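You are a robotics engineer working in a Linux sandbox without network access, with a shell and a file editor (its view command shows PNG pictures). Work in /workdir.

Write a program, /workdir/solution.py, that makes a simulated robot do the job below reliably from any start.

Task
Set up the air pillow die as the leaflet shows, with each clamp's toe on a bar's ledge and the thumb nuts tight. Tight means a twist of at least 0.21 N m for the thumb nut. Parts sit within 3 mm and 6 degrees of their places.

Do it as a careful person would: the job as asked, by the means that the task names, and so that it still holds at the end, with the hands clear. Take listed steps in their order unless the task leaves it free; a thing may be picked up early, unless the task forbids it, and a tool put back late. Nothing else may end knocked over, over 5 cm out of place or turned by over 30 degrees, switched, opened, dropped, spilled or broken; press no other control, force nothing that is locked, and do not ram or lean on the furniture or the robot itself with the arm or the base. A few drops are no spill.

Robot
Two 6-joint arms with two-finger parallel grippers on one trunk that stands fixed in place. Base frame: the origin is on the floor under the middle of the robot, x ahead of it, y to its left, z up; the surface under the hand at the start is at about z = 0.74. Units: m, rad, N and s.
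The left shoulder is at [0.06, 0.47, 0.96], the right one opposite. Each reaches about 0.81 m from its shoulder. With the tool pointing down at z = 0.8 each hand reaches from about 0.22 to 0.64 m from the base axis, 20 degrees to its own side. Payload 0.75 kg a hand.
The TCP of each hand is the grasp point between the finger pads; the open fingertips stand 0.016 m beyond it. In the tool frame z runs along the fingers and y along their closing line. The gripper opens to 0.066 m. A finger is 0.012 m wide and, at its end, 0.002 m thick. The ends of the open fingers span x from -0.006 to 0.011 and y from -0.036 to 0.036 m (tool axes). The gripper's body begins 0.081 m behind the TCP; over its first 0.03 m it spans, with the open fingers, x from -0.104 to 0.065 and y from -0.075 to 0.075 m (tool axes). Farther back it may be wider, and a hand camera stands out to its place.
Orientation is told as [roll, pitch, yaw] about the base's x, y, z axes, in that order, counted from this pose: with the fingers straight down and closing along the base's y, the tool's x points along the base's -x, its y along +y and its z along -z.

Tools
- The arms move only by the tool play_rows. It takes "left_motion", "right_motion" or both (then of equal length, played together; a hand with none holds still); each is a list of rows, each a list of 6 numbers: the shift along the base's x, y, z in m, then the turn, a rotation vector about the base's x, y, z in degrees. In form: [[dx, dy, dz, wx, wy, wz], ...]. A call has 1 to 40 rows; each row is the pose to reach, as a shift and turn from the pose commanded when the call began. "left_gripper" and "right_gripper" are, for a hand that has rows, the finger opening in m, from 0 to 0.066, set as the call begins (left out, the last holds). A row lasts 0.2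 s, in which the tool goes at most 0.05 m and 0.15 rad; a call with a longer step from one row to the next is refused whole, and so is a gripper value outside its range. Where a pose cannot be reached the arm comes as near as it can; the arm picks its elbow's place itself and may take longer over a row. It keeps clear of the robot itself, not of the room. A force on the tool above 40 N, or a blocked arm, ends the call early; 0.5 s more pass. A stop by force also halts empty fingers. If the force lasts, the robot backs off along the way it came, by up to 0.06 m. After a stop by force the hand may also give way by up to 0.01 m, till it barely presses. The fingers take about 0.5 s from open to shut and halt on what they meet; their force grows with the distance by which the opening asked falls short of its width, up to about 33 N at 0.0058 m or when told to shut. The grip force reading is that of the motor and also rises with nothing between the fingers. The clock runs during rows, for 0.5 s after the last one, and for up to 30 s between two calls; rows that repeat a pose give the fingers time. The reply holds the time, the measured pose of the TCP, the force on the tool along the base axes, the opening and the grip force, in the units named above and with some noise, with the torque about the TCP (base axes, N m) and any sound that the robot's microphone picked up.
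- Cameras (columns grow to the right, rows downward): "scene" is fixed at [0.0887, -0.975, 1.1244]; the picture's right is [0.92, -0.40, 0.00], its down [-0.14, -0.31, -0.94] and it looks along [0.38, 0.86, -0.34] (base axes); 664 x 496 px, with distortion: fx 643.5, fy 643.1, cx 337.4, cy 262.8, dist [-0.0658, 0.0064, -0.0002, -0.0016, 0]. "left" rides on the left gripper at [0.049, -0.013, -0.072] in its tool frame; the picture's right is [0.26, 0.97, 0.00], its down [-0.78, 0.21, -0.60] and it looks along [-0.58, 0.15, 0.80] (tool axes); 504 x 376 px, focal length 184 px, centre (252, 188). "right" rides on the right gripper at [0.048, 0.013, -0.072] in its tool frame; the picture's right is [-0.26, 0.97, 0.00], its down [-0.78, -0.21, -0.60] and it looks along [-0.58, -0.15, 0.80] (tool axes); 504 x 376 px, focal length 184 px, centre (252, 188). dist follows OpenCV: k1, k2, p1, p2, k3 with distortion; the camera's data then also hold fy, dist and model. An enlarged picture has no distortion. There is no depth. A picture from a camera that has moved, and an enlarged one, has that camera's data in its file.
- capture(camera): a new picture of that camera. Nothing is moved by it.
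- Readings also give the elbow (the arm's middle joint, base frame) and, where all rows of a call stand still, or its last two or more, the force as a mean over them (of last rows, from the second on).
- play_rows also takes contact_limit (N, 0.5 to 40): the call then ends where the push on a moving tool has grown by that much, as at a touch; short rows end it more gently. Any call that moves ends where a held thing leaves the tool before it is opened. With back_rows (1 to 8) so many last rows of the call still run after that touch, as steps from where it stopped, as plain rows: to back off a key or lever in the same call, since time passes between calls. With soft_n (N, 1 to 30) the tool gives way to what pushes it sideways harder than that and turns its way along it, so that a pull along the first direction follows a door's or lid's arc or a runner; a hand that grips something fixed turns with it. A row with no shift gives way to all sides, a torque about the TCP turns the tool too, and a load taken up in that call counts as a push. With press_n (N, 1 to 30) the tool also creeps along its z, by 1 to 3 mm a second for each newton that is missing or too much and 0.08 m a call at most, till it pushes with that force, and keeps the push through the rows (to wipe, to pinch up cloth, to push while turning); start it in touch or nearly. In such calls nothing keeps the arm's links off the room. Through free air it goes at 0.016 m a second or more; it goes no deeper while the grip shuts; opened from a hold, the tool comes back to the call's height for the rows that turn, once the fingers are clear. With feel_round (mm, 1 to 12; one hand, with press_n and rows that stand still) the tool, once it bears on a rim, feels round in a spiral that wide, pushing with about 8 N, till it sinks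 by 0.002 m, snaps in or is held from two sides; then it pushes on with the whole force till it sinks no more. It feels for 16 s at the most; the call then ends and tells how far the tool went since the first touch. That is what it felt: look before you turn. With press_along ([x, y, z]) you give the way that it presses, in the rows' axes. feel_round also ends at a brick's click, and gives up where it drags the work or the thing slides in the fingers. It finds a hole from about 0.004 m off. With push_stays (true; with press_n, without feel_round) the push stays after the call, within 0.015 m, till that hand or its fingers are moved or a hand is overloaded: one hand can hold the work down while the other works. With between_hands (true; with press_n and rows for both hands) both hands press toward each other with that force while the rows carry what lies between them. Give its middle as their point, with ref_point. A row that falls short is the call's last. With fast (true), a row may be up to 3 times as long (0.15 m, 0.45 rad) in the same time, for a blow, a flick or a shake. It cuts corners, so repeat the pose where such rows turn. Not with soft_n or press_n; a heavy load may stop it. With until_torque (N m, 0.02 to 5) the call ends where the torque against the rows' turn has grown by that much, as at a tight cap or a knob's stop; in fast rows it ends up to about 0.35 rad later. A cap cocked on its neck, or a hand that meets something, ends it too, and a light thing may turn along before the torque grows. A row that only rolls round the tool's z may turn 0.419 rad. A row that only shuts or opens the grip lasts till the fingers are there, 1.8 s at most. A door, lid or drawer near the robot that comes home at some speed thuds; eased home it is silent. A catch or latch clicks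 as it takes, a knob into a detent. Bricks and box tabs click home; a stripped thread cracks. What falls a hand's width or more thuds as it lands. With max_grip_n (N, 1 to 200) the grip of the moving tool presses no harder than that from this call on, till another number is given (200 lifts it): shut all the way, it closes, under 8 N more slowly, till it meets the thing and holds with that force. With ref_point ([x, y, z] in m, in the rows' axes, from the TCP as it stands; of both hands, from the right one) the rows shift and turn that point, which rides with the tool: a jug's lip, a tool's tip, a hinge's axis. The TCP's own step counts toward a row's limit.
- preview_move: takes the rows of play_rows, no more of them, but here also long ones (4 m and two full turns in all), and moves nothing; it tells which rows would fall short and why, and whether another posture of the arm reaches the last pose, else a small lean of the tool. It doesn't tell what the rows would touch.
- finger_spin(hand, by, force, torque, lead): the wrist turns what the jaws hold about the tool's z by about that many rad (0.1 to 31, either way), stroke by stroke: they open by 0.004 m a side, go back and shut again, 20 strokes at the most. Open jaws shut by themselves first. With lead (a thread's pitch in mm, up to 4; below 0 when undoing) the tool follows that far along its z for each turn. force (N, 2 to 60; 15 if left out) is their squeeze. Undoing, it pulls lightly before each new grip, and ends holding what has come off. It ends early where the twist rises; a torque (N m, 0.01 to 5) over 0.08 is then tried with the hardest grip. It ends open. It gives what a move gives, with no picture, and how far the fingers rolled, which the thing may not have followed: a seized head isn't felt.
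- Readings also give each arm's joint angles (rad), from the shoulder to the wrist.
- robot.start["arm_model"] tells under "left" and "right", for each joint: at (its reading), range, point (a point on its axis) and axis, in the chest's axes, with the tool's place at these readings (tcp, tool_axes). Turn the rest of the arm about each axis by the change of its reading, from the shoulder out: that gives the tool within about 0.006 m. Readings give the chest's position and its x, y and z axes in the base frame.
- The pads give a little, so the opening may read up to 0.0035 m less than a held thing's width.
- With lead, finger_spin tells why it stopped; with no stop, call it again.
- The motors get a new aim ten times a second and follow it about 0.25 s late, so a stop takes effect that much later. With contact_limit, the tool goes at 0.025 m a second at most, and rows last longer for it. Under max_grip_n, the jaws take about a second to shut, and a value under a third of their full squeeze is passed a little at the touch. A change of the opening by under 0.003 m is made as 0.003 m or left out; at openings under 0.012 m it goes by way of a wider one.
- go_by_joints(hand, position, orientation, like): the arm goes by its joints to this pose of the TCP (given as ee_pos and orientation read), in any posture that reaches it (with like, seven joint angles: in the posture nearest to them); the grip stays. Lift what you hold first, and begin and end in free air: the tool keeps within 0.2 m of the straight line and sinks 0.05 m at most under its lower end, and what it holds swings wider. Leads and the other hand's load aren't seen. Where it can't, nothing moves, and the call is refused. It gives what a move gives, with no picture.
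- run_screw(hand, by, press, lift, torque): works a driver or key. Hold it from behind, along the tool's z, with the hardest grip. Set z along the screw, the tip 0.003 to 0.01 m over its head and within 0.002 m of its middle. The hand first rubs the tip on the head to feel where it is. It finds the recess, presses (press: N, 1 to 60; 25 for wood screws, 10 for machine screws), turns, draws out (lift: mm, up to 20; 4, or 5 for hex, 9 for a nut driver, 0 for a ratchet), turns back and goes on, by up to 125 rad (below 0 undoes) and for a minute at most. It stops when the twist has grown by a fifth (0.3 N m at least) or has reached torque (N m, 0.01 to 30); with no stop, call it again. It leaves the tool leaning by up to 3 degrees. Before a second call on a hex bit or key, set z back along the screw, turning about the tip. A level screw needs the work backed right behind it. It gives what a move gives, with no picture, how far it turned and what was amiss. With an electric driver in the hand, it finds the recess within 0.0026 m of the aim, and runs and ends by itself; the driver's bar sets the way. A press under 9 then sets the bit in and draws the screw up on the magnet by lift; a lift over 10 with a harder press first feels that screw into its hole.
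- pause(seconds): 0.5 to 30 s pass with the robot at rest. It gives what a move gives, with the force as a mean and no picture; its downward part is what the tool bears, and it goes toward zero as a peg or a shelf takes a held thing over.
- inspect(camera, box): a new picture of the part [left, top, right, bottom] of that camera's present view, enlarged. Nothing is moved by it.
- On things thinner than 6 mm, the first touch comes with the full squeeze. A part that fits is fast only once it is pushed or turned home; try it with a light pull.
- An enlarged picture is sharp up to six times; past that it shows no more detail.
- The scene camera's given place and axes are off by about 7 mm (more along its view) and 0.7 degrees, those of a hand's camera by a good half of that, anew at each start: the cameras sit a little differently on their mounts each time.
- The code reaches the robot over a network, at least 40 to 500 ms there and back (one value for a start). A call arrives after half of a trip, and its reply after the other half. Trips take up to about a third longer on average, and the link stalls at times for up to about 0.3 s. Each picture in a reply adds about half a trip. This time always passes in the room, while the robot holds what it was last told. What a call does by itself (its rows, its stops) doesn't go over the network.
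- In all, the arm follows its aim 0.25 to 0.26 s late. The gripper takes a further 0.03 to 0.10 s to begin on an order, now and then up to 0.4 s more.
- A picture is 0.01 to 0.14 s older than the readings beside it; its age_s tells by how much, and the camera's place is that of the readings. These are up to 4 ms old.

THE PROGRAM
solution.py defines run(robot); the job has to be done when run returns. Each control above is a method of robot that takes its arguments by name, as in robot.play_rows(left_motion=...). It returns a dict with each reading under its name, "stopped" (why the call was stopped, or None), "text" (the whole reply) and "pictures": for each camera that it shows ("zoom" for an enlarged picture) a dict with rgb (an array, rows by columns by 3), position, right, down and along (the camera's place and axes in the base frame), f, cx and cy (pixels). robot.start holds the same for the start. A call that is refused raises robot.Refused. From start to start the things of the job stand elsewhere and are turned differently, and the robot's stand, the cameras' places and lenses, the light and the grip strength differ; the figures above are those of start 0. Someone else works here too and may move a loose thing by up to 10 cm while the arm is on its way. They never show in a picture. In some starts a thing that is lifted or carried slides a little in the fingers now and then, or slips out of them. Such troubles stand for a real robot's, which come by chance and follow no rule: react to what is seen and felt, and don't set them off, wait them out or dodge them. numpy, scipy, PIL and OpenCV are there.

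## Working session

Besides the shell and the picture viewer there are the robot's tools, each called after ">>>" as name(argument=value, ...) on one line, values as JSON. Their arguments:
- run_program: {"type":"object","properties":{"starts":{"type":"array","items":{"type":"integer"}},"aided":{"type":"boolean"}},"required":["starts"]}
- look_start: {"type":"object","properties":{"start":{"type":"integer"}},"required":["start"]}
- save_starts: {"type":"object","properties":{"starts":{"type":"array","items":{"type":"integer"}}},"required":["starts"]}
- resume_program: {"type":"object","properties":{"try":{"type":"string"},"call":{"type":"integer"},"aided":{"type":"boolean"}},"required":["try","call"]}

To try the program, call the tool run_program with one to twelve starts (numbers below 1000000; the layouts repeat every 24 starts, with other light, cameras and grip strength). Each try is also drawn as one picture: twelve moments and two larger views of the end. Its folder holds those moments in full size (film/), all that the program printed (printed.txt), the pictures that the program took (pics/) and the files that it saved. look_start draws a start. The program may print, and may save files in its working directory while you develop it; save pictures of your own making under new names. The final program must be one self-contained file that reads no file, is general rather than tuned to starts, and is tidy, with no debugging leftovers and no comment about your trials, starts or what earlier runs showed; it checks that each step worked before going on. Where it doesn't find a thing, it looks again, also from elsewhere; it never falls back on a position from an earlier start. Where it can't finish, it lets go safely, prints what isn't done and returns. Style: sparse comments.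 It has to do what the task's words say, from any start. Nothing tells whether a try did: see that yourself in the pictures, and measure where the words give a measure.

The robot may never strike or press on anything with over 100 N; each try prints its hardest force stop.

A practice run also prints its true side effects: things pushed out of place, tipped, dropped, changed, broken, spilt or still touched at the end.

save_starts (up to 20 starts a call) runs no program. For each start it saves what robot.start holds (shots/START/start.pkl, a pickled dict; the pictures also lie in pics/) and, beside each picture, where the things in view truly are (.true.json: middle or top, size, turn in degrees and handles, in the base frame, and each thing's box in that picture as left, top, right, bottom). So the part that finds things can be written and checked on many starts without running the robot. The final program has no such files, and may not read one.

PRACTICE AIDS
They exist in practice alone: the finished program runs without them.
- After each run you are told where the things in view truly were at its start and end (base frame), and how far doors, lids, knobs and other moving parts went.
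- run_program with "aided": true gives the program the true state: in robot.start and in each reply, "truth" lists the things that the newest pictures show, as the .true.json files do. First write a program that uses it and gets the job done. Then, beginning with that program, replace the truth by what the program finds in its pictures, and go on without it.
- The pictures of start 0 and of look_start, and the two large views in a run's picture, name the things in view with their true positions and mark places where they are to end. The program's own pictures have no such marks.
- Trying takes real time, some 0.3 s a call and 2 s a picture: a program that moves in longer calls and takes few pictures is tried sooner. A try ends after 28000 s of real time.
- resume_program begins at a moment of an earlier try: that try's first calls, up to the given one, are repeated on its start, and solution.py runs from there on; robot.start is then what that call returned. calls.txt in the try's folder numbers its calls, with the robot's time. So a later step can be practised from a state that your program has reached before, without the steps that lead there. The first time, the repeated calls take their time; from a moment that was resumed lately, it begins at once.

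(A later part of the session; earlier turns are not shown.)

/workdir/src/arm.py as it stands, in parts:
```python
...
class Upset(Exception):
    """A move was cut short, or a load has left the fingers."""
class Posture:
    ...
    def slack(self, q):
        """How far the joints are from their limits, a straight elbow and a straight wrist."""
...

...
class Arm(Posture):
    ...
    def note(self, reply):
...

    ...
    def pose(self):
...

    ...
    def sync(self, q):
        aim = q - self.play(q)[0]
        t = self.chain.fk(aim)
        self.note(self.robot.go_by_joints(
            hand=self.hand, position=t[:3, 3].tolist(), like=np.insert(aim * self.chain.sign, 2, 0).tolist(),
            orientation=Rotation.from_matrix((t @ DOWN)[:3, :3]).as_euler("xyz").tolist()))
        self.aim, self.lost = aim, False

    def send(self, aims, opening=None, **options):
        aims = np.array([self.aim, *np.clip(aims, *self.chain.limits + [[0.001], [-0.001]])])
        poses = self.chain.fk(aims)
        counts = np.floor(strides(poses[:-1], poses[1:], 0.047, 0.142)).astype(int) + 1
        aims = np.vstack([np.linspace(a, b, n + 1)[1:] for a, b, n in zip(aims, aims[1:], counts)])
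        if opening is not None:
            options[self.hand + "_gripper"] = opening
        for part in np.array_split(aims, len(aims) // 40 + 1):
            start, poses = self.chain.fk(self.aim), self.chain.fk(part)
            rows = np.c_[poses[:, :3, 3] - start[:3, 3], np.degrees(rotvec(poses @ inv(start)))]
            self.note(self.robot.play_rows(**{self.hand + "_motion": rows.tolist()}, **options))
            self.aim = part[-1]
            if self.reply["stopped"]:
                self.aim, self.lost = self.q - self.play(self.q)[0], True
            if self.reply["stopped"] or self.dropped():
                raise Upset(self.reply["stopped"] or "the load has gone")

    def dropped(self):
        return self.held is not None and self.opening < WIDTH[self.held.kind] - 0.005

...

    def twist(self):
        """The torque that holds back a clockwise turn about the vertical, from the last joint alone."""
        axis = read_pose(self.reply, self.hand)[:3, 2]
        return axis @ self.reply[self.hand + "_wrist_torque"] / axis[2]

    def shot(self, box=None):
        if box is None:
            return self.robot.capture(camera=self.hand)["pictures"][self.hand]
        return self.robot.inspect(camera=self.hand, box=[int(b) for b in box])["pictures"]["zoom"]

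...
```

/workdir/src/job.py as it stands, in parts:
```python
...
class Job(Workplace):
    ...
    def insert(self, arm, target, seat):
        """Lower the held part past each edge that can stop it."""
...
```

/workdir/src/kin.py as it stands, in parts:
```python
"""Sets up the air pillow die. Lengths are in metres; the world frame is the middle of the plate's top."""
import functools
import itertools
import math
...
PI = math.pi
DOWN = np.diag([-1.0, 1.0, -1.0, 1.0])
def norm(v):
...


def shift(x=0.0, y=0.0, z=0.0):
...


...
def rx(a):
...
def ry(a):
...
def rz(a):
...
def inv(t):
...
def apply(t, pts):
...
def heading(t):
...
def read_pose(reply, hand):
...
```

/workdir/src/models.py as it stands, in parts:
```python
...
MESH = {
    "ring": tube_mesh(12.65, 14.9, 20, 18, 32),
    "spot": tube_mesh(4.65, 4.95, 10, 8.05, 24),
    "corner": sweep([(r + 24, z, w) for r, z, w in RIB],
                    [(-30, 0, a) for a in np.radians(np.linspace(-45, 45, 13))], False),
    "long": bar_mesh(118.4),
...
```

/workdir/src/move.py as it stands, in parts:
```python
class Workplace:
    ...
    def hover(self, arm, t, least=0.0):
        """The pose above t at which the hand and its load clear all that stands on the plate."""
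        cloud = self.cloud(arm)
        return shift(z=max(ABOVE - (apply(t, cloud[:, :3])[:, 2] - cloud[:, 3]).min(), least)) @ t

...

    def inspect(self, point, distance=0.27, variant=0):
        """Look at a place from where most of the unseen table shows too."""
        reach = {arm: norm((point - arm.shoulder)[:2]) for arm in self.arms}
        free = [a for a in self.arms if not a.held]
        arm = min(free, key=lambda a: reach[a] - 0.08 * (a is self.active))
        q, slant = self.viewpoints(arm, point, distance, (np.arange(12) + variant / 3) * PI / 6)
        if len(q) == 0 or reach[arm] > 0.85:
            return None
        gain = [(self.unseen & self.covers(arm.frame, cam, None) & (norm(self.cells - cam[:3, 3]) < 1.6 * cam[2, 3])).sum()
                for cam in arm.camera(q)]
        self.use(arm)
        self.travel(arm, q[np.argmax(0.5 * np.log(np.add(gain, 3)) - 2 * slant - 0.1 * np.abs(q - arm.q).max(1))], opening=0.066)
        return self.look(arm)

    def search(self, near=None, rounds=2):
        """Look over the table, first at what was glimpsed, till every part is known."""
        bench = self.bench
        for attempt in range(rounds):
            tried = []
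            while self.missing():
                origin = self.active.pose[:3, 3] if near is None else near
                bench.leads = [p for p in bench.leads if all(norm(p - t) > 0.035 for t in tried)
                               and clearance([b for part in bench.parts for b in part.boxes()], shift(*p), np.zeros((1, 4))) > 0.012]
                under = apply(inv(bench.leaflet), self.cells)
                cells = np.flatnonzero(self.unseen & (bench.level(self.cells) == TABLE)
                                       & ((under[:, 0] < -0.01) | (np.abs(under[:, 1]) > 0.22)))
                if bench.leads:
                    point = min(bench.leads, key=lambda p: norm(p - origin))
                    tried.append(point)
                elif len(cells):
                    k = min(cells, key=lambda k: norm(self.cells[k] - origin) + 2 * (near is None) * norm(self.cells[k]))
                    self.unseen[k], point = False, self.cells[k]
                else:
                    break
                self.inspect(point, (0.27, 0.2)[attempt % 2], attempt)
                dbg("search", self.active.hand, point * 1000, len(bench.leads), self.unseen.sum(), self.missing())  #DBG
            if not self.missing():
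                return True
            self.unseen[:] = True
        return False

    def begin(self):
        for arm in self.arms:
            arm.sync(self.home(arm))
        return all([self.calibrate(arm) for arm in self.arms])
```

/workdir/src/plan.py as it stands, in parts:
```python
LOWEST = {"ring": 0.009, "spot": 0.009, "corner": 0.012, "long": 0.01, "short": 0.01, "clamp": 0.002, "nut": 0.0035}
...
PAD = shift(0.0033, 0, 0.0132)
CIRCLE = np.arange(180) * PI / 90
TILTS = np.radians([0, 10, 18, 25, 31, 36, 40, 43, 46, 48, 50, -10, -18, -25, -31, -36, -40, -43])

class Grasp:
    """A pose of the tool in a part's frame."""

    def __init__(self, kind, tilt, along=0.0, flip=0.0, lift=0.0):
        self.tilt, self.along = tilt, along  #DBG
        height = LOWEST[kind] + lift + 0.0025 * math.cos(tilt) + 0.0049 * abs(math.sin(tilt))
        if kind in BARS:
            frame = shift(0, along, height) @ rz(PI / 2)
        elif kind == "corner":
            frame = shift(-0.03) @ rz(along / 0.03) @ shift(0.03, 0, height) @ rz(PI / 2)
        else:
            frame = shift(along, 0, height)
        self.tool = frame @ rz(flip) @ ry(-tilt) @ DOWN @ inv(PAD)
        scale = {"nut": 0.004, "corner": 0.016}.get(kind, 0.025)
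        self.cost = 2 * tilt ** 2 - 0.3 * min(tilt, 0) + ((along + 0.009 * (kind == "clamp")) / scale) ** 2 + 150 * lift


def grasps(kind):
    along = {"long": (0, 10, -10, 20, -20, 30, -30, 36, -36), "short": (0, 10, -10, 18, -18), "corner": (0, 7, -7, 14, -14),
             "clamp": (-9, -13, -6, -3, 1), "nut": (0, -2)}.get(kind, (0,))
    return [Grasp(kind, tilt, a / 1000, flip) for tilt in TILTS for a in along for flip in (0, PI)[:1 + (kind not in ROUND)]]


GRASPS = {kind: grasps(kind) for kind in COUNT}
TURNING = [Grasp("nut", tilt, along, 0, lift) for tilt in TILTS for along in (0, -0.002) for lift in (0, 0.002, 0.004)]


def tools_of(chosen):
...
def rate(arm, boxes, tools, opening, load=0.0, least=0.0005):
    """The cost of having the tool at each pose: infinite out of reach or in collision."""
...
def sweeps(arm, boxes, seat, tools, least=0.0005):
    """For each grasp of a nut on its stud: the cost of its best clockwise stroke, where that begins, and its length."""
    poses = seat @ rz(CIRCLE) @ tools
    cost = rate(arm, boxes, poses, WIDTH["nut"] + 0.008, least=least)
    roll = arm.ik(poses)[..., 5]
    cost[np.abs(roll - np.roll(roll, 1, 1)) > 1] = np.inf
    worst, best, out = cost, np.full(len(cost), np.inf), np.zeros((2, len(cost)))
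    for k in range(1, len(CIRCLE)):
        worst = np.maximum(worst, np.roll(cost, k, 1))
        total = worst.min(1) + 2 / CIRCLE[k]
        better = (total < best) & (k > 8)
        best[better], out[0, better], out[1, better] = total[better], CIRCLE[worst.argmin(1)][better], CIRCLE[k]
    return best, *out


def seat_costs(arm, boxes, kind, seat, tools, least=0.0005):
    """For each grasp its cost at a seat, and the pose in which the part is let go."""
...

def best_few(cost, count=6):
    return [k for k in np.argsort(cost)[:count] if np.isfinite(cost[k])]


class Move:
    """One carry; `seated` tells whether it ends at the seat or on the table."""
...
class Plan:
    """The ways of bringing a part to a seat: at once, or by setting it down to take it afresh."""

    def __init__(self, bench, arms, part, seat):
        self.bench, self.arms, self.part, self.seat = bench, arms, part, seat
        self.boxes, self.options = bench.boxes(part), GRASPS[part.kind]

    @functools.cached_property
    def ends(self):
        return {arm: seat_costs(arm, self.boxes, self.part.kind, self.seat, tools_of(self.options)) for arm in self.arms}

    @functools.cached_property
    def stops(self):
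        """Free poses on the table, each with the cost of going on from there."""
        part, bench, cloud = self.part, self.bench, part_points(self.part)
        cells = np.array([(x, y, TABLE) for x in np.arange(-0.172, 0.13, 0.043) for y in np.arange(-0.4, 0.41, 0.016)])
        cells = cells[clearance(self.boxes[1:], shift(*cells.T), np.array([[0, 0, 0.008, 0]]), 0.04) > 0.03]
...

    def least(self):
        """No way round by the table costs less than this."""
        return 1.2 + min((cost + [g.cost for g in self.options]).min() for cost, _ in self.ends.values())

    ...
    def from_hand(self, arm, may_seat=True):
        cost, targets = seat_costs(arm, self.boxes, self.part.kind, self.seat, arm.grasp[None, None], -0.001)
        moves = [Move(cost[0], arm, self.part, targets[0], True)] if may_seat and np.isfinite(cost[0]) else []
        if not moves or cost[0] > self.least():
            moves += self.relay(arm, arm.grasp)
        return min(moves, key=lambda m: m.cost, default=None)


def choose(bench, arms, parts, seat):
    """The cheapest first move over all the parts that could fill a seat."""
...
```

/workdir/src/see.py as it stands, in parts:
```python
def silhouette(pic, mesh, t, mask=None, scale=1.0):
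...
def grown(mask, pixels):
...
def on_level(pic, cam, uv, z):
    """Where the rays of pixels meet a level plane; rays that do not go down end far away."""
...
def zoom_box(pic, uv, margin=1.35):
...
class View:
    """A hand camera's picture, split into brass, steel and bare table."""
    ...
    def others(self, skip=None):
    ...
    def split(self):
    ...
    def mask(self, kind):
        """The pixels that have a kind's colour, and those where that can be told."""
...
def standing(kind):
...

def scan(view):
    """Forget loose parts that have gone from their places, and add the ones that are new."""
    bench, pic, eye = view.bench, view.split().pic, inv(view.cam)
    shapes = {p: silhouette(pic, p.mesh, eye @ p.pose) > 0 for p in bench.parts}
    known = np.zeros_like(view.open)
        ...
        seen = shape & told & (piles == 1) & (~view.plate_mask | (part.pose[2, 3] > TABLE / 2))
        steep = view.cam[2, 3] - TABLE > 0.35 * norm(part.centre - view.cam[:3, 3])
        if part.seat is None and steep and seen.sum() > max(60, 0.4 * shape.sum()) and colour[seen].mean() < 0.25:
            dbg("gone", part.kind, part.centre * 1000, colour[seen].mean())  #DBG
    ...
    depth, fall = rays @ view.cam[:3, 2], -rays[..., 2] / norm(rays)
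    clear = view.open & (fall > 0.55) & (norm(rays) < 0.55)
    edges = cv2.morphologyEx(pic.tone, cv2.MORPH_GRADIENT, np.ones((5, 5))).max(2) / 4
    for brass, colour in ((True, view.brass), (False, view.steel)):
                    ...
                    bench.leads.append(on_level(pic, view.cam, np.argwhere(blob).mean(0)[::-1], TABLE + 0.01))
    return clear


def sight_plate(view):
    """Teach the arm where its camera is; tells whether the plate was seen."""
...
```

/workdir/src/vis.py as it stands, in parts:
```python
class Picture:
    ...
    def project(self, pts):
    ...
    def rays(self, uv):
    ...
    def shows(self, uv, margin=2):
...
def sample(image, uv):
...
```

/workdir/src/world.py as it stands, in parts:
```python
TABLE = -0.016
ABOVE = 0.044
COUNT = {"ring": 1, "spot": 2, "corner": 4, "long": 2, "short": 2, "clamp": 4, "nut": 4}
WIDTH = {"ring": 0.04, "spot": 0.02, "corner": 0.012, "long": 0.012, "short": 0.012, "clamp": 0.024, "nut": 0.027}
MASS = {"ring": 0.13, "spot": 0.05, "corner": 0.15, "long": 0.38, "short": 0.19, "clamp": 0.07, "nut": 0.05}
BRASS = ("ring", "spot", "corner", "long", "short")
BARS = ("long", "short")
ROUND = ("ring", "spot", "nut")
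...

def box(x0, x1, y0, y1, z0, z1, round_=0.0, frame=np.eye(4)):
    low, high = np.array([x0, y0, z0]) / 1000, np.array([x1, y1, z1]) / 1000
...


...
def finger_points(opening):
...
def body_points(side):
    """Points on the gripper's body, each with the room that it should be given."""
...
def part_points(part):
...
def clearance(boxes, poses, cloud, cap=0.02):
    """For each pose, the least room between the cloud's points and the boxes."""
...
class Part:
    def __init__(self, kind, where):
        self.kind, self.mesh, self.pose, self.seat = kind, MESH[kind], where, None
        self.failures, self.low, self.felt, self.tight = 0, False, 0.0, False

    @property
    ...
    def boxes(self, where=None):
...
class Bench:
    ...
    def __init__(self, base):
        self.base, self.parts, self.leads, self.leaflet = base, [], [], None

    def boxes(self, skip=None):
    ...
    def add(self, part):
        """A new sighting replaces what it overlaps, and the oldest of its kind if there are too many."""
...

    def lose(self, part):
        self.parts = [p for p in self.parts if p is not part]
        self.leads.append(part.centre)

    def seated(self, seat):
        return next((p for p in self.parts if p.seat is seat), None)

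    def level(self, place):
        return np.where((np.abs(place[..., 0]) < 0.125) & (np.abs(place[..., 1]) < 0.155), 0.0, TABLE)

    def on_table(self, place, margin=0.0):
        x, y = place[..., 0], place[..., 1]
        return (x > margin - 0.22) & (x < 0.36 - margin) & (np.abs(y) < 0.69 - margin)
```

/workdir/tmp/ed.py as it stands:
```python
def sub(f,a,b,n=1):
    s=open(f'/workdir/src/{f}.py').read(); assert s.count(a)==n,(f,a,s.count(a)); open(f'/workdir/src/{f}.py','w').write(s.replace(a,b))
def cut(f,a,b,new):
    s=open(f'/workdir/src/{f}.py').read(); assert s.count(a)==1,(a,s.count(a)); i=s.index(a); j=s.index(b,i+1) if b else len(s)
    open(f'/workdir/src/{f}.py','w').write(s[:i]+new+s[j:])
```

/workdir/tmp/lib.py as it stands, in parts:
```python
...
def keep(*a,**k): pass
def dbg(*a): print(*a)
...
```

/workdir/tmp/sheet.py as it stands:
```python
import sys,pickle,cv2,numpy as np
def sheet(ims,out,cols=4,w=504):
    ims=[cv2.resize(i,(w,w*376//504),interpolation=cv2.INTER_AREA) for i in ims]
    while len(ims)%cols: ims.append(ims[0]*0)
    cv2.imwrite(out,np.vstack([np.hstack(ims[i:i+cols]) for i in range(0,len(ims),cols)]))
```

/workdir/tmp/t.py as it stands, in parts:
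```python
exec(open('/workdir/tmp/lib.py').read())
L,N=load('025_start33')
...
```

```bash
cd /workdir; cp -r src old/src_run025; cat > tmp/t1.py <<'E'
import sys; sys.path.insert(0,'/workdir/tmp')
from ed import *
# ---- arm
sub('arm','''        self.note(self.robot.go_by_joints(
            hand=self.hand, position=t[:3, 3].tolist(), like=np.insert(aim * self.chain.sign, 2, 0).tolist(),
            orientation=Rotation.from_matrix((t @ DOWN)[:3, :3]).as_euler("xyz").tolist()))
        self.aim, self.lost = aim, False
''','''        with contextlib.suppress(self.robot.Refused):
            self.note(self.robot.go_by_joints(
                hand=self.hand, position=t[:3, 3].tolist(), like=np.insert(aim * self.chain.sign, 2, 0).tolist(),
                orientation=Rotation.from_matrix((t @ DOWN)[:3, :3]).as_euler("xyz").tolist()))
            self.aim, self.lost = aim, False
''')
sub('kin','import functools\n','import contextlib\nimport functools\n')
sub('arm','''            self.note(self.robot.play_rows(**{self.hand + "_motion": rows.tolist()}, **options))
''','''            try:
                self.note(self.robot.play_rows(**{self.hand + "_motion": rows.tolist()}, **options))
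            except self.robot.Refused as why:
                raise Upset(why) from why
''')
sub('arm','self.opening < WIDTH[self.held.kind] - 0.005','self.opening < 0.007')
cut('arm','    def twist(self):','    def shot(','''    def twist(self):
        """The torque that holds back a clockwise turn about the vertical, from the last joint's effort and lag."""
        axis = read_pose(self.reply, self.hand)[:3, 2]
        return (axis @ self.reply[self.hand + "_wrist_torque"] + 8.5 * (self.q[5] - self.aim[5])) / 2 / axis[2]

''')
# ---- world
sub('world','''def box(x0''','''# The ways in which a part can lie, upright first, and about how many fresh grips it takes to stand it up.
LYING = {
    **{kind: [(ry(PI / 2), 1), (rx(PI), 2)] for kind in ROUND},
    "corner": [(ry(-PI / 2), 1), (ry(1.89), 1.3), (rx(PI), 2)],
    "long": [(rx(PI / 2), 1), (rx(-PI / 2), 1), (ry(-PI / 2), 2), (ry(1.89), 2.5)],
    "short": [(rx(PI / 2), 1), (rx(-PI / 2), 1), (ry(-PI / 2), 1), (ry(1.89), 1.3)],
    "clamp": [(ry(PI / 2), 1), (rx(PI / 2), 1.7), (rx(-PI / 2), 1.7), (rx(PI), 2)],
}


def grounded(kind, turns):
    """Turned poses of a part, resting on the origin."""
    x, y, _ = np.moveaxis(apply(turns, MESH[kind].centre), -1, 0)
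    return shift(-x, -y, -(turns[..., 2, :3] @ MESH[kind].verts.T + turns[..., 2, 3:]).min(-1)) @ turns


RESTS = {kind: grounded(kind, np.array([np.eye(4)] + [turn for turn, _ in LYING[kind]])) for kind in COUNT}


def box(x0''')
sub('world',''']
}


# The ways''' if False else '''}


# The ways''','''}
# The ways''')
sub('world','''    def __init__(self, kind, where):
        self.kind, self.mesh, self.pose, self.seat = kind, MESH[kind], where, None
        self.failures, self.low, self.felt, self.tight = 0, False, 0.0, False
''','''    """`flat` tells that it lies on a level, `doubted` that it may have been knocked from its seat."""

    def __init__(self, kind, where, flat=True):
        self.kind, self.mesh, self.pose, self.flat = kind, MESH[kind], where, flat
        self.seat, self.doubted, self.failures = None, False, 0
        self.low, self.felt, self.tight = False, 0.0, False

    @property
    def fallen(self):
        return self.pose[2, 2] < 0.95

    @property
    def top(self):
        return apply(self.pose, self.mesh.verts)[:, 2].max()
''')
sub('world','''        self.base, self.parts, self.leads, self.leaflet = base, [], [], None
''','''        self.base, self.parts, self.leaflet = base, [], None
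        self.leads, self.mislaid, self.last_seen = [], set(), None
''')
sub('world','''    def lose(self, part):
        self.parts = [p for p in self.parts if p is not part]
        self.leads.append(part.centre)
''','''    def lose(self, part):
        self.parts = [p for p in self.parts if p is not part]
        self.mislaid.add(part.kind)
        self.last_seen = part.centre

    def missing(self):
        return [k for k in COUNT if sum(p.kind == k for p in self.parts) < COUNT[k]]

    def doubt(self, place, radius):
        for part in self.parts:
            part.doubted |= part.seat is not None and clearance(part.boxes(), shift(*place[:2], 0.005), POINT, 0.1) < radius

    def ceiling(self, place):
        """The height above which the air near a place is free."""
        return 0.018 + max([0.026] + [p.top for p in self.parts if norm((p.centre - place)[:2]) < 0.2])
''')
sub('world','ABOVE = 0.044\n','POINT = np.zeros((1, 4))\n')
E
python tmp/t1.py; grep -n "ABOVE\|missing()\|standing(\|\.leads\|zeros((1, 4))" src/{world,see,move,plan,job}.py
```

```text
src/world.py:4:POINT = np.zeros((1, 4))
src/world.py:142:        self.leads, self.mislaid, self.last_seen = [], set(), None
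src/see.py:94:def standing(kind):
src/see.py:133:        fit = close.fit(part, where, standing(kind))
src/see.py:178:                    bench.leads.append(on_level(pic, view.cam, np.argwhere(blob).mean(0)[::-1], TABLE + 0.01))
src/move.py:36:        return shift(z=max(ABOVE - (apply(t, cloud[:, :3])[:, 2] - cloud[:, 3]).min(), least)) @ t
src/move.py:80:        good = (arm.slack(q) > 0.02) & (apply(tools, cloud[:, :3])[..., 2].min(1) > ABOVE) & (np.abs(q[:, 3]) < 1.4)
src/move.py:150:            while self.missing():
src/move.py:152:                bench.leads = [p for p in bench.leads if all(norm(p - t) > 0.035 for t in tried)
src/move.py:153:                               and clearance([b for part in bench.parts for b in part.boxes()], shift(*p), np.zeros((1, 4))) > 0.012]
src/move.py:157:                if bench.leads:
src/move.py:158:                    point = min(bench.leads, key=lambda p: norm(p - origin))
src/move.py:166:                dbg("search", self.active.hand, point * 1000, len(bench.leads), self.unseen.sum(), self.missing())  #DBG
src/move.py:167:            if not self.missing():
src/job.py:25:            fit = view.fit(part, part.pose, standing(part.kind))
src/job.py:301:            self.bench.leads.append(arm.pose[:3, 3] * [1, 1, 0])
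src/job.py:317:            self.search(bench.leads[-1] if bench.leads else None)
```

```bash
cd /workdir; cat > tmp/t1.py <<'E'
import sys; sys.path.insert(0,'/workdir/tmp')
from ed import *
cut('see','def standing(kind):','def scan(view):','''def freedom(part, slack=1.0):
    """How far a loose part's pose may be off, along and about the world's axes."""
    if not part.flat:
        return np.array([0.008, 0.008, 0.008, 0.25, 0.25, 0.25]) * slack
    return [0.01, 0.01, 0.0004, 0.004, 0.004, 0.001 if part.kind in ROUND and abs(part.pose[2, 2]) > 0.99 else 0.2]


def guesses(view, kind, turns, blob, free, count):
    """Those of a part's resting poses whose silhouettes, slid about, cover a blob best."""
    pic, cam, mesh, scale = view.pic, view.cam, MESH[kind], 0.25
    small = [cv2.resize(m.astype(np.float32), None, fx=scale, fy=scale, interpolation=cv2.INTER_AREA) for m in (blob, free)]
    wide = [np.pad(m, 16) for m in small]
    middle = np.argwhere(blob).mean(0)[::-1]
    floor, out = float(view.bench.level(on_level(pic, cam, middle, 0.008))), []

    def placed(turn, uv):
        return shift(*on_level(pic, cam, uv, floor + apply(turn, mesh.centre)[2])[:2], floor) @ turn

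    for turn in turns:
        shape = silhouette(pic, mesh, inv(cam) @ placed(turn, middle), scale=scale).astype(np.float32)
        if shape.sum() > 0.3 * small[0].sum():
            inside, outside = (cv2.matchTemplate(m, shape, cv2.TM_CCORR) for m in wide)
            cover = inside / (small[0].sum() + 1.5 * outside)
            v, u = np.unravel_index(cover.argmax(), cover.shape)
            out.append((cover.max(), kind, placed(turn, middle + (np.array([u, v]) - 16) / scale)))
    return sorted(out, key=lambda g: -g[0])[:count]


def candidates(view, kinds, blob, free):
    """Parts that might make a blob. Those of a mislaid kind may lie any way up, or lean on something."""
    flat, leaning = [], []
    for kind in kinds:
        mislaid = kind in view.bench.mislaid
        for rest in RESTS[kind][:None if mislaid else 1]:
            yaws = np.arange(1 if kind in ROUND and abs(rest[2, 2]) > 0.99 else 30) * PI / 15
            flat += guesses(view, kind, rz(yaws) @ rest, blob, free, 4)
        if mislaid:
            turns = np.tile(np.eye(4), (300 if kind in ROUND else 1500, 1, 1))
            turns[:, :3, :3] = Rotation.random(len(turns), random_state=0).as_matrix()
            leaning += guesses(view, kind, grounded(kind, turns), blob, free, 12)
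    best = max([g[0] for g in flat + leaning], default=0)
    flat = [g for g in flat if g[0] > 0.75 * best]
    return ([Part(kind, where) for _, kind, where in flat]
            + [Part(kind, where, False) for _, kind, where in flat + leaning if kind in view.bench.mislaid])


def identify(view, blob, brass):
    """The part that a blob of the wide picture shows, or None."""
    close = View(view.bench, view.arm, zoom_box(view.pic, np.argwhere(blob)[:, ::-1], 1.6)).split()
    pic, kinds = close.pic, [k for k in COUNT if (k in BRASS) == brass]
    colour, told = close.mask(kinds[0])
    for mesh, t in close.others():
        told = told & ~grown(silhouette(pic, mesh, t), 3)
    near = sample(grown(blob, 2).astype(np.uint8), view.pic.project(pic.rays(np.indices(pic.size).T))) > 0
    blob, free = colour & told & near, told & ~colour
    best, best_worth = None, 1.15
    for part in candidates(close, kinds, blob, free) if blob.sum() > 200 else []:
        fit = close.fit(part, part.pose, freedom(part), 0.004 if part.flat else 0.006)
        part.pose = fit.t
        shape = silhouette(pic, part.mesh, inv(close.cam) @ fit.t) > 0
        whole = pic.shows(pic.project(apply(inv(close.cam) @ fit.t, part.mesh.verts)), 5).mean()
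        cover = (shape & blob).sum() / (blob.sum() + 1.5 * (shape & free).sum())
        worth = fit.score + cover - 0.02 * part.fallen - 0.08 * (not part.flat)
        keep("guess", kind=part.kind, t=fit.t, score=fit.score, worth=worth, whole=whole, cam=close.cam, flat=part.flat)  #DBG
        if worth > best_worth and fit.score > 0.45:
            sure = whole > (0.99 if part.kind in BARS else 0.8) and (shape & told).sum() > 0.5 * shape.sum()
            best, best_worth = part if sure and (part.kind != "short" or cover > 0.72) else None, worth
    dbg("identify", best and (best.kind, best.flat), best and best.centre * 1000, best and best.pose[2, :3], best and math.degrees(heading(best.pose)), best_worth)  #DBG
    if best: keep("fit", kind=best.kind, t=inv(close.cam) @ best.pose)  #DBG
    return best


''')
sub('see','''        steep = view.cam[2, 3] - TABLE > 0.35 * norm(part.centre - view.cam[:3, 3])
''','''        steep = min(2 * (view.cam[2, 3] - TABLE), 0.45) > norm(part.centre - view.cam[:3, 3])
''')
sub('see','''    clear = view.open & (fall > 0.55) & (norm(rays) < 0.55)
''','''    clear = view.open & (fall > 0.55) & (norm(rays) < 0.55)
''')
sub('see','''    return clear


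def sight_plate''','''    bench.mislaid &= set(bench.missing())
    return clear & ((fall > 0.8) | ~view.plate_mask)


def sight_plate''')
# move
sub('move','''        return shift(z=max(ABOVE - (apply(t, cloud[:, :3])[:, 2] - cloud[:, 3]).min(), least)) @ t''','''        return shift(z=max(self.bench.ceiling(t[:3, 3]) - (apply(t, cloud[:, :3])[:, 2] - cloud[:, 3]).min(), least)) @ t''')
sub('move','clear all that stands on the plate','clear all that stands near')
sub('move','''        good = (arm.slack(q) > 0.02) & (apply(tools, cloud[:, :3])[..., 2].min(1) > ABOVE) & (np.abs(q[:, 3]) < 1.4)
''','''        good = apply(tools, cloud[:, :3])[..., 2].min(1) > self.bench.ceiling(point)
        good &= (arm.slack(q) > 0.02) & (np.abs(q[:, 3]) < 1.4)
''')
cut('move','    def missing(self):','    def inspect(','')
cut('move','    def search(','    def begin(','''    def search(self, near=None, variant=0):
        """Look over the table, first at what was glimpsed, till every part is known."""
        bench, tried = self.bench, []
        under = apply(inv(bench.leaflet), self.cells)
        shown = (under[:, 0] < -0.01) | (np.abs(under[:, 1]) > 0.22)
        if near is not None:
            bench.leads, self.unseen[:] = [near], True
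        while bench.missing() and (near is None or bench.mislaid):
            origin = self.active.pose[:3, 3] if near is None else near
            known = [b for part in bench.parts for b in part.boxes()]
            bench.leads = [p for p in bench.leads if all(norm(p - t) > 0.035 for t in tried)
                           and (p is near or clearance(known, shift(*p), POINT) > 0.006)]
            spots = [*bench.leads, *self.cells[self.unseen & shown]]
            if not spots:
                break
            point = spots[np.argmin(norm(spots - origin) + 2 * (near is None) * norm(spots) * (not bench.leads)
                                    + (np.arange(len(spots)) >= len(bench.leads)) * (9 if near is None else 0.1))]
            tried.append(point)
            self.unseen &= norm(self.cells - point) > 0.001
            self.inspect(point, (0.27, 0.2, 0.16)[variant % 3], variant)
            dbg("search", self.active.hand, point * 1000, len(bench.leads), self.unseen.sum(), bench.missing())  #DBG

''')
# plan
sub('plan','''    def __init__(self, kind, tilt, along=0.0, flip=0.0, lift=0.0):
        self.tilt, self.along = tilt, along  #DBG
        height = LOWEST[kind] + lift + 0.0025 * math.cos(tilt) + 0.0049 * abs(math.sin(tilt))
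        if kind in BARS:
            frame = shift(0, along, height) @ rz(PI / 2)
        elif kind == "corner":
            frame = shift(-0.03) @ rz(along / 0.03) @ shift(0.03, 0, height) @ rz(PI / 2)
        else:
            frame = shift(along, 0, height)
        self.tool = frame @ rz(flip) @ ry(-tilt) @ DOWN @ inv(PAD)
        scale = {"nut": 0.004, "corner": 0.016}.get(kind, 0.025)
        self.cost = 2 * tilt ** 2 - 0.3 * min(tilt, 0) + ((along + 0.009 * (kind == "clamp")) / scale) ** 2 + 150 * lift
''','''    def __init__(self, tool, width, cost):
        self.tool, self.width, self.cost = tool, width, cost


def pinch(kind, along, height):
    """A frame in a part whose y is the usual closing line."""
    if kind in BARS:
        return shift(0, along, height) @ rz(PI / 2)
    if kind == "corner":
        return shift(-0.03) @ rz(along / 0.03) @ shift(0.03, 0, height) @ rz(PI / 2)
    return shift(along, 0, height)


def upright_grasp(kind, tilt, along=0.0, flip=0.0, lift=0.0):
    height = LOWEST[kind] + lift + 0.0025 * math.cos(tilt) + 0.0049 * abs(math.sin(tilt))
    offset = (along + 0.009 * (kind == "clamp")) / {"nut": 0.004, "corner": 0.016}.get(kind, 0.025)
    return Grasp(pinch(kind, along, height) @ rz(flip) @ ry(-tilt) @ DOWN @ inv(PAD), WIDTH[kind],
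                 2 * tilt ** 2 - 0.3 * min(tilt, 0) + offset ** 2 + 150 * lift)
''')
sub('plan','return [Grasp(kind, tilt, a / 1000, flip) for','return [upright_grasp(kind, tilt, a / 1000, flip)\n            for')
sub('plan','''TURNING = [Grasp("nut", tilt, along, 0, lift) for tilt in TILTS for along in (0, -0.002) for lift in (0, 0.002, 0.004)]
''','''TURNING = [upright_grasp("nut", tilt, along / 1000, 0, lift / 1000)
           for tilt in TILTS for along in (0, -1.5, -3) for lift in (0, 1.5, 3, 4.5)]
''')
sub('plan','46, 48, 50, -10','46, 48, 49, 50, 51, -10')
sub('plan','(total < best) & (k > 8)','(total < best) & (k > 4)')
sub('plan','''def best_few(''','''def pinches(kind):
    """Every closing line that holds a part: its frame, the width there and what it costs."""
    if kind in ROUND:
        heights, tall = ((0.007, 0.0095), 0.014) if kind == "nut" else ((0.011,), 0.026)
        return ([(rz(a) @ shift(z=z), WIDTH[kind], 0) for a in CIRCLE[:90:10] for z in heights]
                + [(shift(z=tall / 2) @ rx(PI / 2), tall, 1)] * (kind != "ring"))
    if kind == "clamp":
        return ([(shift(x, 0, z), 0.024, 0) for x in (-0.015, -0.008, 0.002) for z in (0.003, 0.007)]
                + [(shift(x, 0, 0.005) @ rx(PI / 2), 0.01, 0.3) for x in (-0.014, 0.008)]
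                + [(shift(-0.01, 0, 0.003) @ rz(PI / 2), 0.048, 1)])
    places = {"long": (0, 0.015, -0.015, 0.03, -0.03), "short": (0, 0.012, -0.012), "corner": (0, 0.01, -0.01)}[kind]
    across = {"long": [], "short": [(shift(z=0.014), 0.0584, 0.5)], "corner": [(shift(-0.0045, 0, 0.015), 0.051, 0.3)]}[kind]
    return across + [(pinch(kind, a, 0.016) @ rx(turn), width, extra + (a / 0.025) ** 2)
                     for a in places for turn, width, extra in ((0, 0.012, 0), (PI / 2, 0.032, 0.5))]


def landings(kind, tools, openings):
    """For each grasp and each of the RESTS: the cost of letting go there, upright or leaning, and the part's pose."""
    rests, leans = RESTS[kind], np.radians(np.arange(-36, 37, 6))[:, None, None]
    line = (rests @ tools[:, None])[..., :3, 1]
    line = rz(np.arctan2(line[..., 1], line[..., 0]))
    poses = grounded(kind, line @ rx(leans) @ inv(line) @ rests)
    height = apply(poses, MESH[kind].centre)[..., 2]
    steady = np.array([(k == 0) | (height[6 + 2 * k] > height[6 + 2 * k - np.sign(k)]) for k in range(-3, 4)])
    poses, leans = poses[3:10], leans[3:10]
    up, body = (poses @ tools[:, None])[..., 2, :], body_points(1)
    tips = (up[..., :3] @ finger_points(0)[:, :3].T).min(-1) + up[..., 3] - np.abs(up[..., 1]) * openings[:, None] / 2
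    room = np.minimum(tips, (up[..., :3] @ body[:, :3].T - body[:, 3]).min(-1) + up[..., 3])
    cost = 1.2 * np.arccos(np.clip(-up[..., 2], -1, 1)) ** 2 + 20 * leans ** 2 + np.maximum(1 - room / 0.003, 0) ** 2
    cost = np.where(steady & (room > 0.0003) & (np.abs(up[..., 1]) < 0.35), cost, np.inf)
    return cost.min(0), np.take_along_axis(poses, cost.argmin(0)[None, ..., None, None], 0)[0]


def to_go(kind):
    return 6 * np.array([0] + [steps for _, steps in LYING[kind]])


@functools.cache
def holds(kind):
    """Grasps from all sides for a fallen part, and for each the cost of standing the part up from there."""
    angles = np.radians([a + b for a in range(0, 360, 90) for b in (0, 18, 36, 42, 48, 54, 72)])
    found = [Grasp(frame @ rz(flip) @ ry(a) @ DOWN @ shift(z=depth) @ inv(PAD), width, cost + 150 * (0.0045 - depth))
             for frame, width, cost in pinches(kind) for flip in (0, PI) for a in angles for depth in (-0.001, 0.0015, 0.0045)]
    boxes = Part(kind, np.eye(4)).boxes()
    found = [g for g in found if clearance(boxes, g.tool, finger_points(g.width + 0.004) * [1, 1, 1, 0]) > -0.0005]
    costs = landings(kind, tools_of(found)[:, 0], np.array([g.width + 0.008 for g in found]))[0]
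    return found, costs


def rescue(bench, arms, part):
    """The best way to take hold of a part however it lies. Fingers that close level may roll it square."""
    (options, costs), boxes, best = holds(part.kind), bench.boxes(part), None
    tools, widths = tools_of(options)[:, 0], np.array([g.width for g in options])
    onward = (costs + to_go(part.kind)).min(1) + [g.cost for g in options]
    pads = part.pose @ tools @ PAD
    slope, across = np.arcsin(pads[:, 2, 1].clip(-1, 1)), np.arctan2(pads[:, 1, 1], pads[:, 0, 1]) - PI / 2
    pivots = shift(*pads[:, :3, 3].T) @ rz(across)
    for level, room in itertools.product((0, 1), (0.02, 0.012, 0.007)):
        sources = pivots @ rx(-slope * level) @ inv(pivots) @ part.pose
        poses = sources @ tools
        base = (onward + 1.2 * np.arccos(-poses[:, 2, 2].clip(-1, 1)) ** 2 + (3 + 6 * level) * slope ** 2
                + 0.1 * level + 0.01 / room)
        for width in np.unique(widths):
            opening = min(width + room, 0.066)
            fingers = finger_points(opening)
            ks = np.flatnonzero((widths == width) & (np.abs(slope) < 0.7) & (poses[:, 2, 2] < 0.1)
                                & (base < (best.cost if best else 50)))
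            if len(ks):
                way = shift(z=np.array([0, 0.006, 0.012, 0.02, 0.03, 0.045, 0.06]))[:, None] @ poses[ks]
                gap = clearance(part.boxes(), way, np.vstack([fingers, body_points(1)]), 0.004).min(0)
                gap = np.minimum(gap, 0.001 + clearance(boxes[:2], poses[ks], fingers, 0.003))
                ks, extra = ks[gap > 0.0012], 2 * (1 - gap[gap > 0.0012] / 0.004) ** 2
            for arm in arms if len(ks) else []:
                cost = base[ks] + extra + rate(arm, boxes, poses[ks], opening, MASS[part.kind])
                if cost.min() < (best.cost if best else 50):
                    k = ks[cost.argmin()]
                    best = Move(cost.min(), arm, part, None, False, options[k], sources[k], opening)
    return best


def best_few(''')
cut('plan','''    @functools.cached_property
    def stops(self):''','    def least(self):','''    def sites(self, rest, count):
        """Free poses on the table for a way of resting, by place and heading, and the cost of their tightness."""
        cloud = part_points(self.part)
        cells = np.array([(x, y, TABLE) for x in np.arange(-0.172, 0.13, 0.043) for y in np.arange(-0.4, 0.41, 0.016)])
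        cells = cells[clearance(self.boxes[1:], shift(*cells.T), POINT + [0, 0, 0.008, 0], 0.04) > 0.03]
        cells = cells[np.argsort(norm(cells - [-0.17, 0, 0]))[:count]]
        poses = shift(*cells.T)[:, None] @ rz(CIRCLE[::10]) @ rest
        room = clearance(self.boxes[1:], poses, cloud, 0.025)
        good = (room > 0.008) & self.bench.on_table(apply(poses, cloud[:, :3]), 0.012).all(-1)
        return poses, np.where(good, 1.2 + 20 * (0.025 - room), np.inf)

    @functools.cached_property
    def stops(self):
        """Free upright poses on the table, each with the cost of going on from there."""
        kind = self.part.kind
        poses, tight = self.sites(RESTS[kind][0], 44)
        good, onward = np.isfinite(tight), np.full(tight.shape, 50.0)
        for arm in self.arms:
            cost = self.ends[arm][0] + [g.cost for g in self.options]
            takes = [rate(arm, self.boxes, poses[good] @ self.options[k].tool, WIDTH[kind] + 0.016, MASS[kind])
                     for k in [0] + best_few(cost)]
            for take, k in zip(takes[1:], best_few(cost)):
                onward[good] = np.minimum(onward[good], cost[k] + np.minimum(take, take.min(initial=50) + 2.5 + takes[0]))
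        if kind in ROUND:
            onward = onward.min(1, keepdims=True)
        return poses[good], (onward + tight)[good]

    def halts(self, rest):
        """The same for another of the RESTS."""
        kind = self.part.kind
        (poses, tight), (options, costs) = self.sites(RESTS[kind][rest], 30), holds(kind)
        good, cost = np.isfinite(tight), costs[:, rest] + (costs + to_go(kind)).min(1) + [g.cost for g in options]
        onward = [cost[k] + rate(arm, self.boxes, poses[good] @ options[k].tool, options[k].width + 0.012)
                  for arm in self.arms for k in best_few(cost)]
        return poses[good], np.minimum(np.min(onward, 0) - cost.min(), 8) + tight[good]

    def relay(self, arm, tool):
        poses, onward = self.stops
        cost = rate(arm, self.boxes, poses @ tool, WIDTH[self.part.kind] + 0.012, MASS[self.part.kind]) + onward
        return [Move(cost[k], arm, self.part, poses[k], False) for k in best_few(cost, 1)]

    def lay(self, arm):
        """Set down a part that is held anyhow, as near to upright as can be."""
        kind, opening = self.part.kind, min(arm.opening + 0.01, 0.066)
        (costs,), (turns,) = landings(kind, arm.grasp[None], np.array([opening]))
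        for rest in best_few(costs + to_go(kind)):
            poses, onward = self.halts(rest) if rest else self.stops
            poses = poses @ inv(RESTS[kind][rest]) @ turns[rest]
            cost = rate(arm, self.boxes, poses @ arm.grasp, opening, MASS[kind]) + onward
            for k in best_few(cost, 1):
                return Move(cost[k], arm, self.part, poses[k], False)

''')
sub('plan','''        cost, targets = seat_costs(arm, self.boxes, self.part.kind, self.seat, arm.grasp[None, None], -0.001)
''','''        if not self.part.flat or self.part.fallen:
            return self.lay(arm)
        cost, targets = seat_costs(arm, self.boxes, self.part.kind, self.seat, arm.grasp[None, None], -0.001)
''')
sub('plan','''        return min(moves, key=lambda m: m.cost, default=None)


def choose''','''        return min(moves, key=lambda m: m.cost) if moves else self.lay(arm)


def choose''')
E
python tmp/t1.py; python - <<'E'
exec(open('/workdir/tmp/lib.py').read())
for k in COUNT:
    t0=time.time(); g,c=holds(k); print(k,len(g),'%.1fs'%(time.time()-t0))
    own=np.array([x.cost for x in g]); via=(c+to_go(k)).min(1)
    for r in range(len(RESTS[k])):
        tot=c[:,r]+via+own; j=tot.argmin()
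        print('  rest',r,RESTS[k][r][2,:3],'n',np.isfinite(c[:,r]).sum(),'best',tot[j].round(1),'to',(c[j]+to_go(k)).argmin(),'w',g[j].width,'tilt',np.degrees(np.arccos(-(RESTS[k][r]@g[j].tool)[2,2])).round(),c[j])
E
```

```text
ring 1512 0.8s
  rest 0 [0. 0. 1.] n 648 best 0.0 to 0 w 0.04 tilt 0.0 [ 0. inf inf]
  rest 1 [-1.  0.  0.] n 213 best 1.5 to 0 w 0.04 tilt 42.0 [0.86 0.64  inf]
  rest 2 [ 0.  0. -1.] n 648 best 7.5 to 1 w 0.04 tilt 42.0 [ inf 0.84 0.64]
spot 1680 0.8s
  rest 0 [0. 0. 1.] n 648 best 0.0 to 0 w 0.02 tilt 0.0 [ 0. inf inf]
  rest 1 [-1.  0.  0.] n 235 best 1.5 to 0 w 0.02 tilt 48.0 [0.67 0.88  inf]
  rest 2 [ 0.  0. -1.] n 594 best 7.6 to 1 w 0.02 tilt 42.0 [ inf 0.94 0.64]
corner 798 1.1s
  rest 0 [0. 0. 1.] n 180 best 0.0 to 0 w 0.012 tilt 0.0 [ 0. inf inf inf]
  rest 1 [1. 0. 0.] n 288 best 2.0 to 0 w 0.051 tilt 54.0 [0.47 1.25  inf  inf]
  rest 2 [-0.95  0.   -0.31] n 157 best 2.5 to 0 w 0.051 tilt 60.0 [0.86  inf 1.3   inf]
  rest 3 [ 0.  0. -1.] n 65 best 8.3 to 1 w 0.051 tilt 42.0 [ inf 0.86  inf 0.64]
long 1232 1.1s
  rest 0 [0. 0. 1.] n 384 best 0.0 to 0 w 0.012 tilt 0.0 [ 0. inf inf inf inf]
  rest 1 [0. 1. 0.] n 551 best 1.5 to 0 w 0.012 tilt 48.0 [0.64 0.84  inf  inf  inf]
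  rest 2 [ 0. -1.  0.] n 551 best 1.5 to 0 w 0.012 tilt 48.0 [0.64  inf 0.84  inf  inf]
  rest 3 [1. 0. 0.] n 370 best 8.0 to 1 w 0.032 tilt 48.0 [ inf 0.64  inf 0.86  inf]
  rest 4 [-0.95  0.   -0.31] n 368 best 8.6 to 1 w 0.032 tilt 56.0 [ inf 0.47  inf  inf 1.6 ]
short 916 0.8s
  rest 0 [0. 0. 1.] n 286 best 0.0 to 0 w 0.012 tilt 0.0 [ 0. inf inf inf inf]
  rest 1 [0. 1. 0.] n 315 best 1.5 to 0 w 0.012 tilt 48.0 [0.64 0.84  inf  inf  inf]
  rest 2 [ 0. -1.  0.] n 315 best 1.5 to 0 w 0.012 tilt 48.0 [0.64  inf 0.84  inf  inf]
  rest 3 [1. 0. 0.] n 284 best 2.8 to 0 w 0.0584 tilt 42.0 [0.84  inf  inf 1.01  inf]
  rest 4 [-0.95  0.   -0.31] n 271 best 2.9 to 0 w 0.0584 tilt 60.0 [0.86  inf  inf  inf 1.5 ]
clamp 1512 0.9s
  rest 0 [0. 0. 1.] n 466 best 0.4 to 0 w 0.024 tilt 0.0 [ 0. inf inf inf inf]
  rest 1 [-1.  0.  0.] n 518 best 1.7 to 0 w 0.024 tilt 36.0 [1.27 0.47  inf  inf  inf]
  rest 2 [0. 1. 0.] n 210 best 4.1 to 0 w 0.048 tilt 48.0 [1.41  inf 0.84  inf  inf]
  rest 3 [ 0. -1.  0.] n 210 best 4.1 to 0 w 0.048 tilt 48.0 [1.41  inf  inf 0.84  inf]
  rest 4 [ 0.  0. -1.] n 468 best 7.8 to 1 w 0.024 tilt 54.0 [ inf 0.47  inf  inf 1.3 ]
nut 3192 1.8s
  rest 0 [0. 0. 1.] n 1296 best 0.1 to 0 w 0.027 tilt 0.0 [0.03  inf  inf]
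  rest 1 [-1.  0.  0.] n 414 best 1.6 to 0 w 0.027 tilt 42.0 [0.97 0.64  inf]
  rest 2 [ 0.  0. -1.] n 1152 best 8.0 to 1 w 0.027 tilt 48.0 [ inf 0.64 0.95]
```

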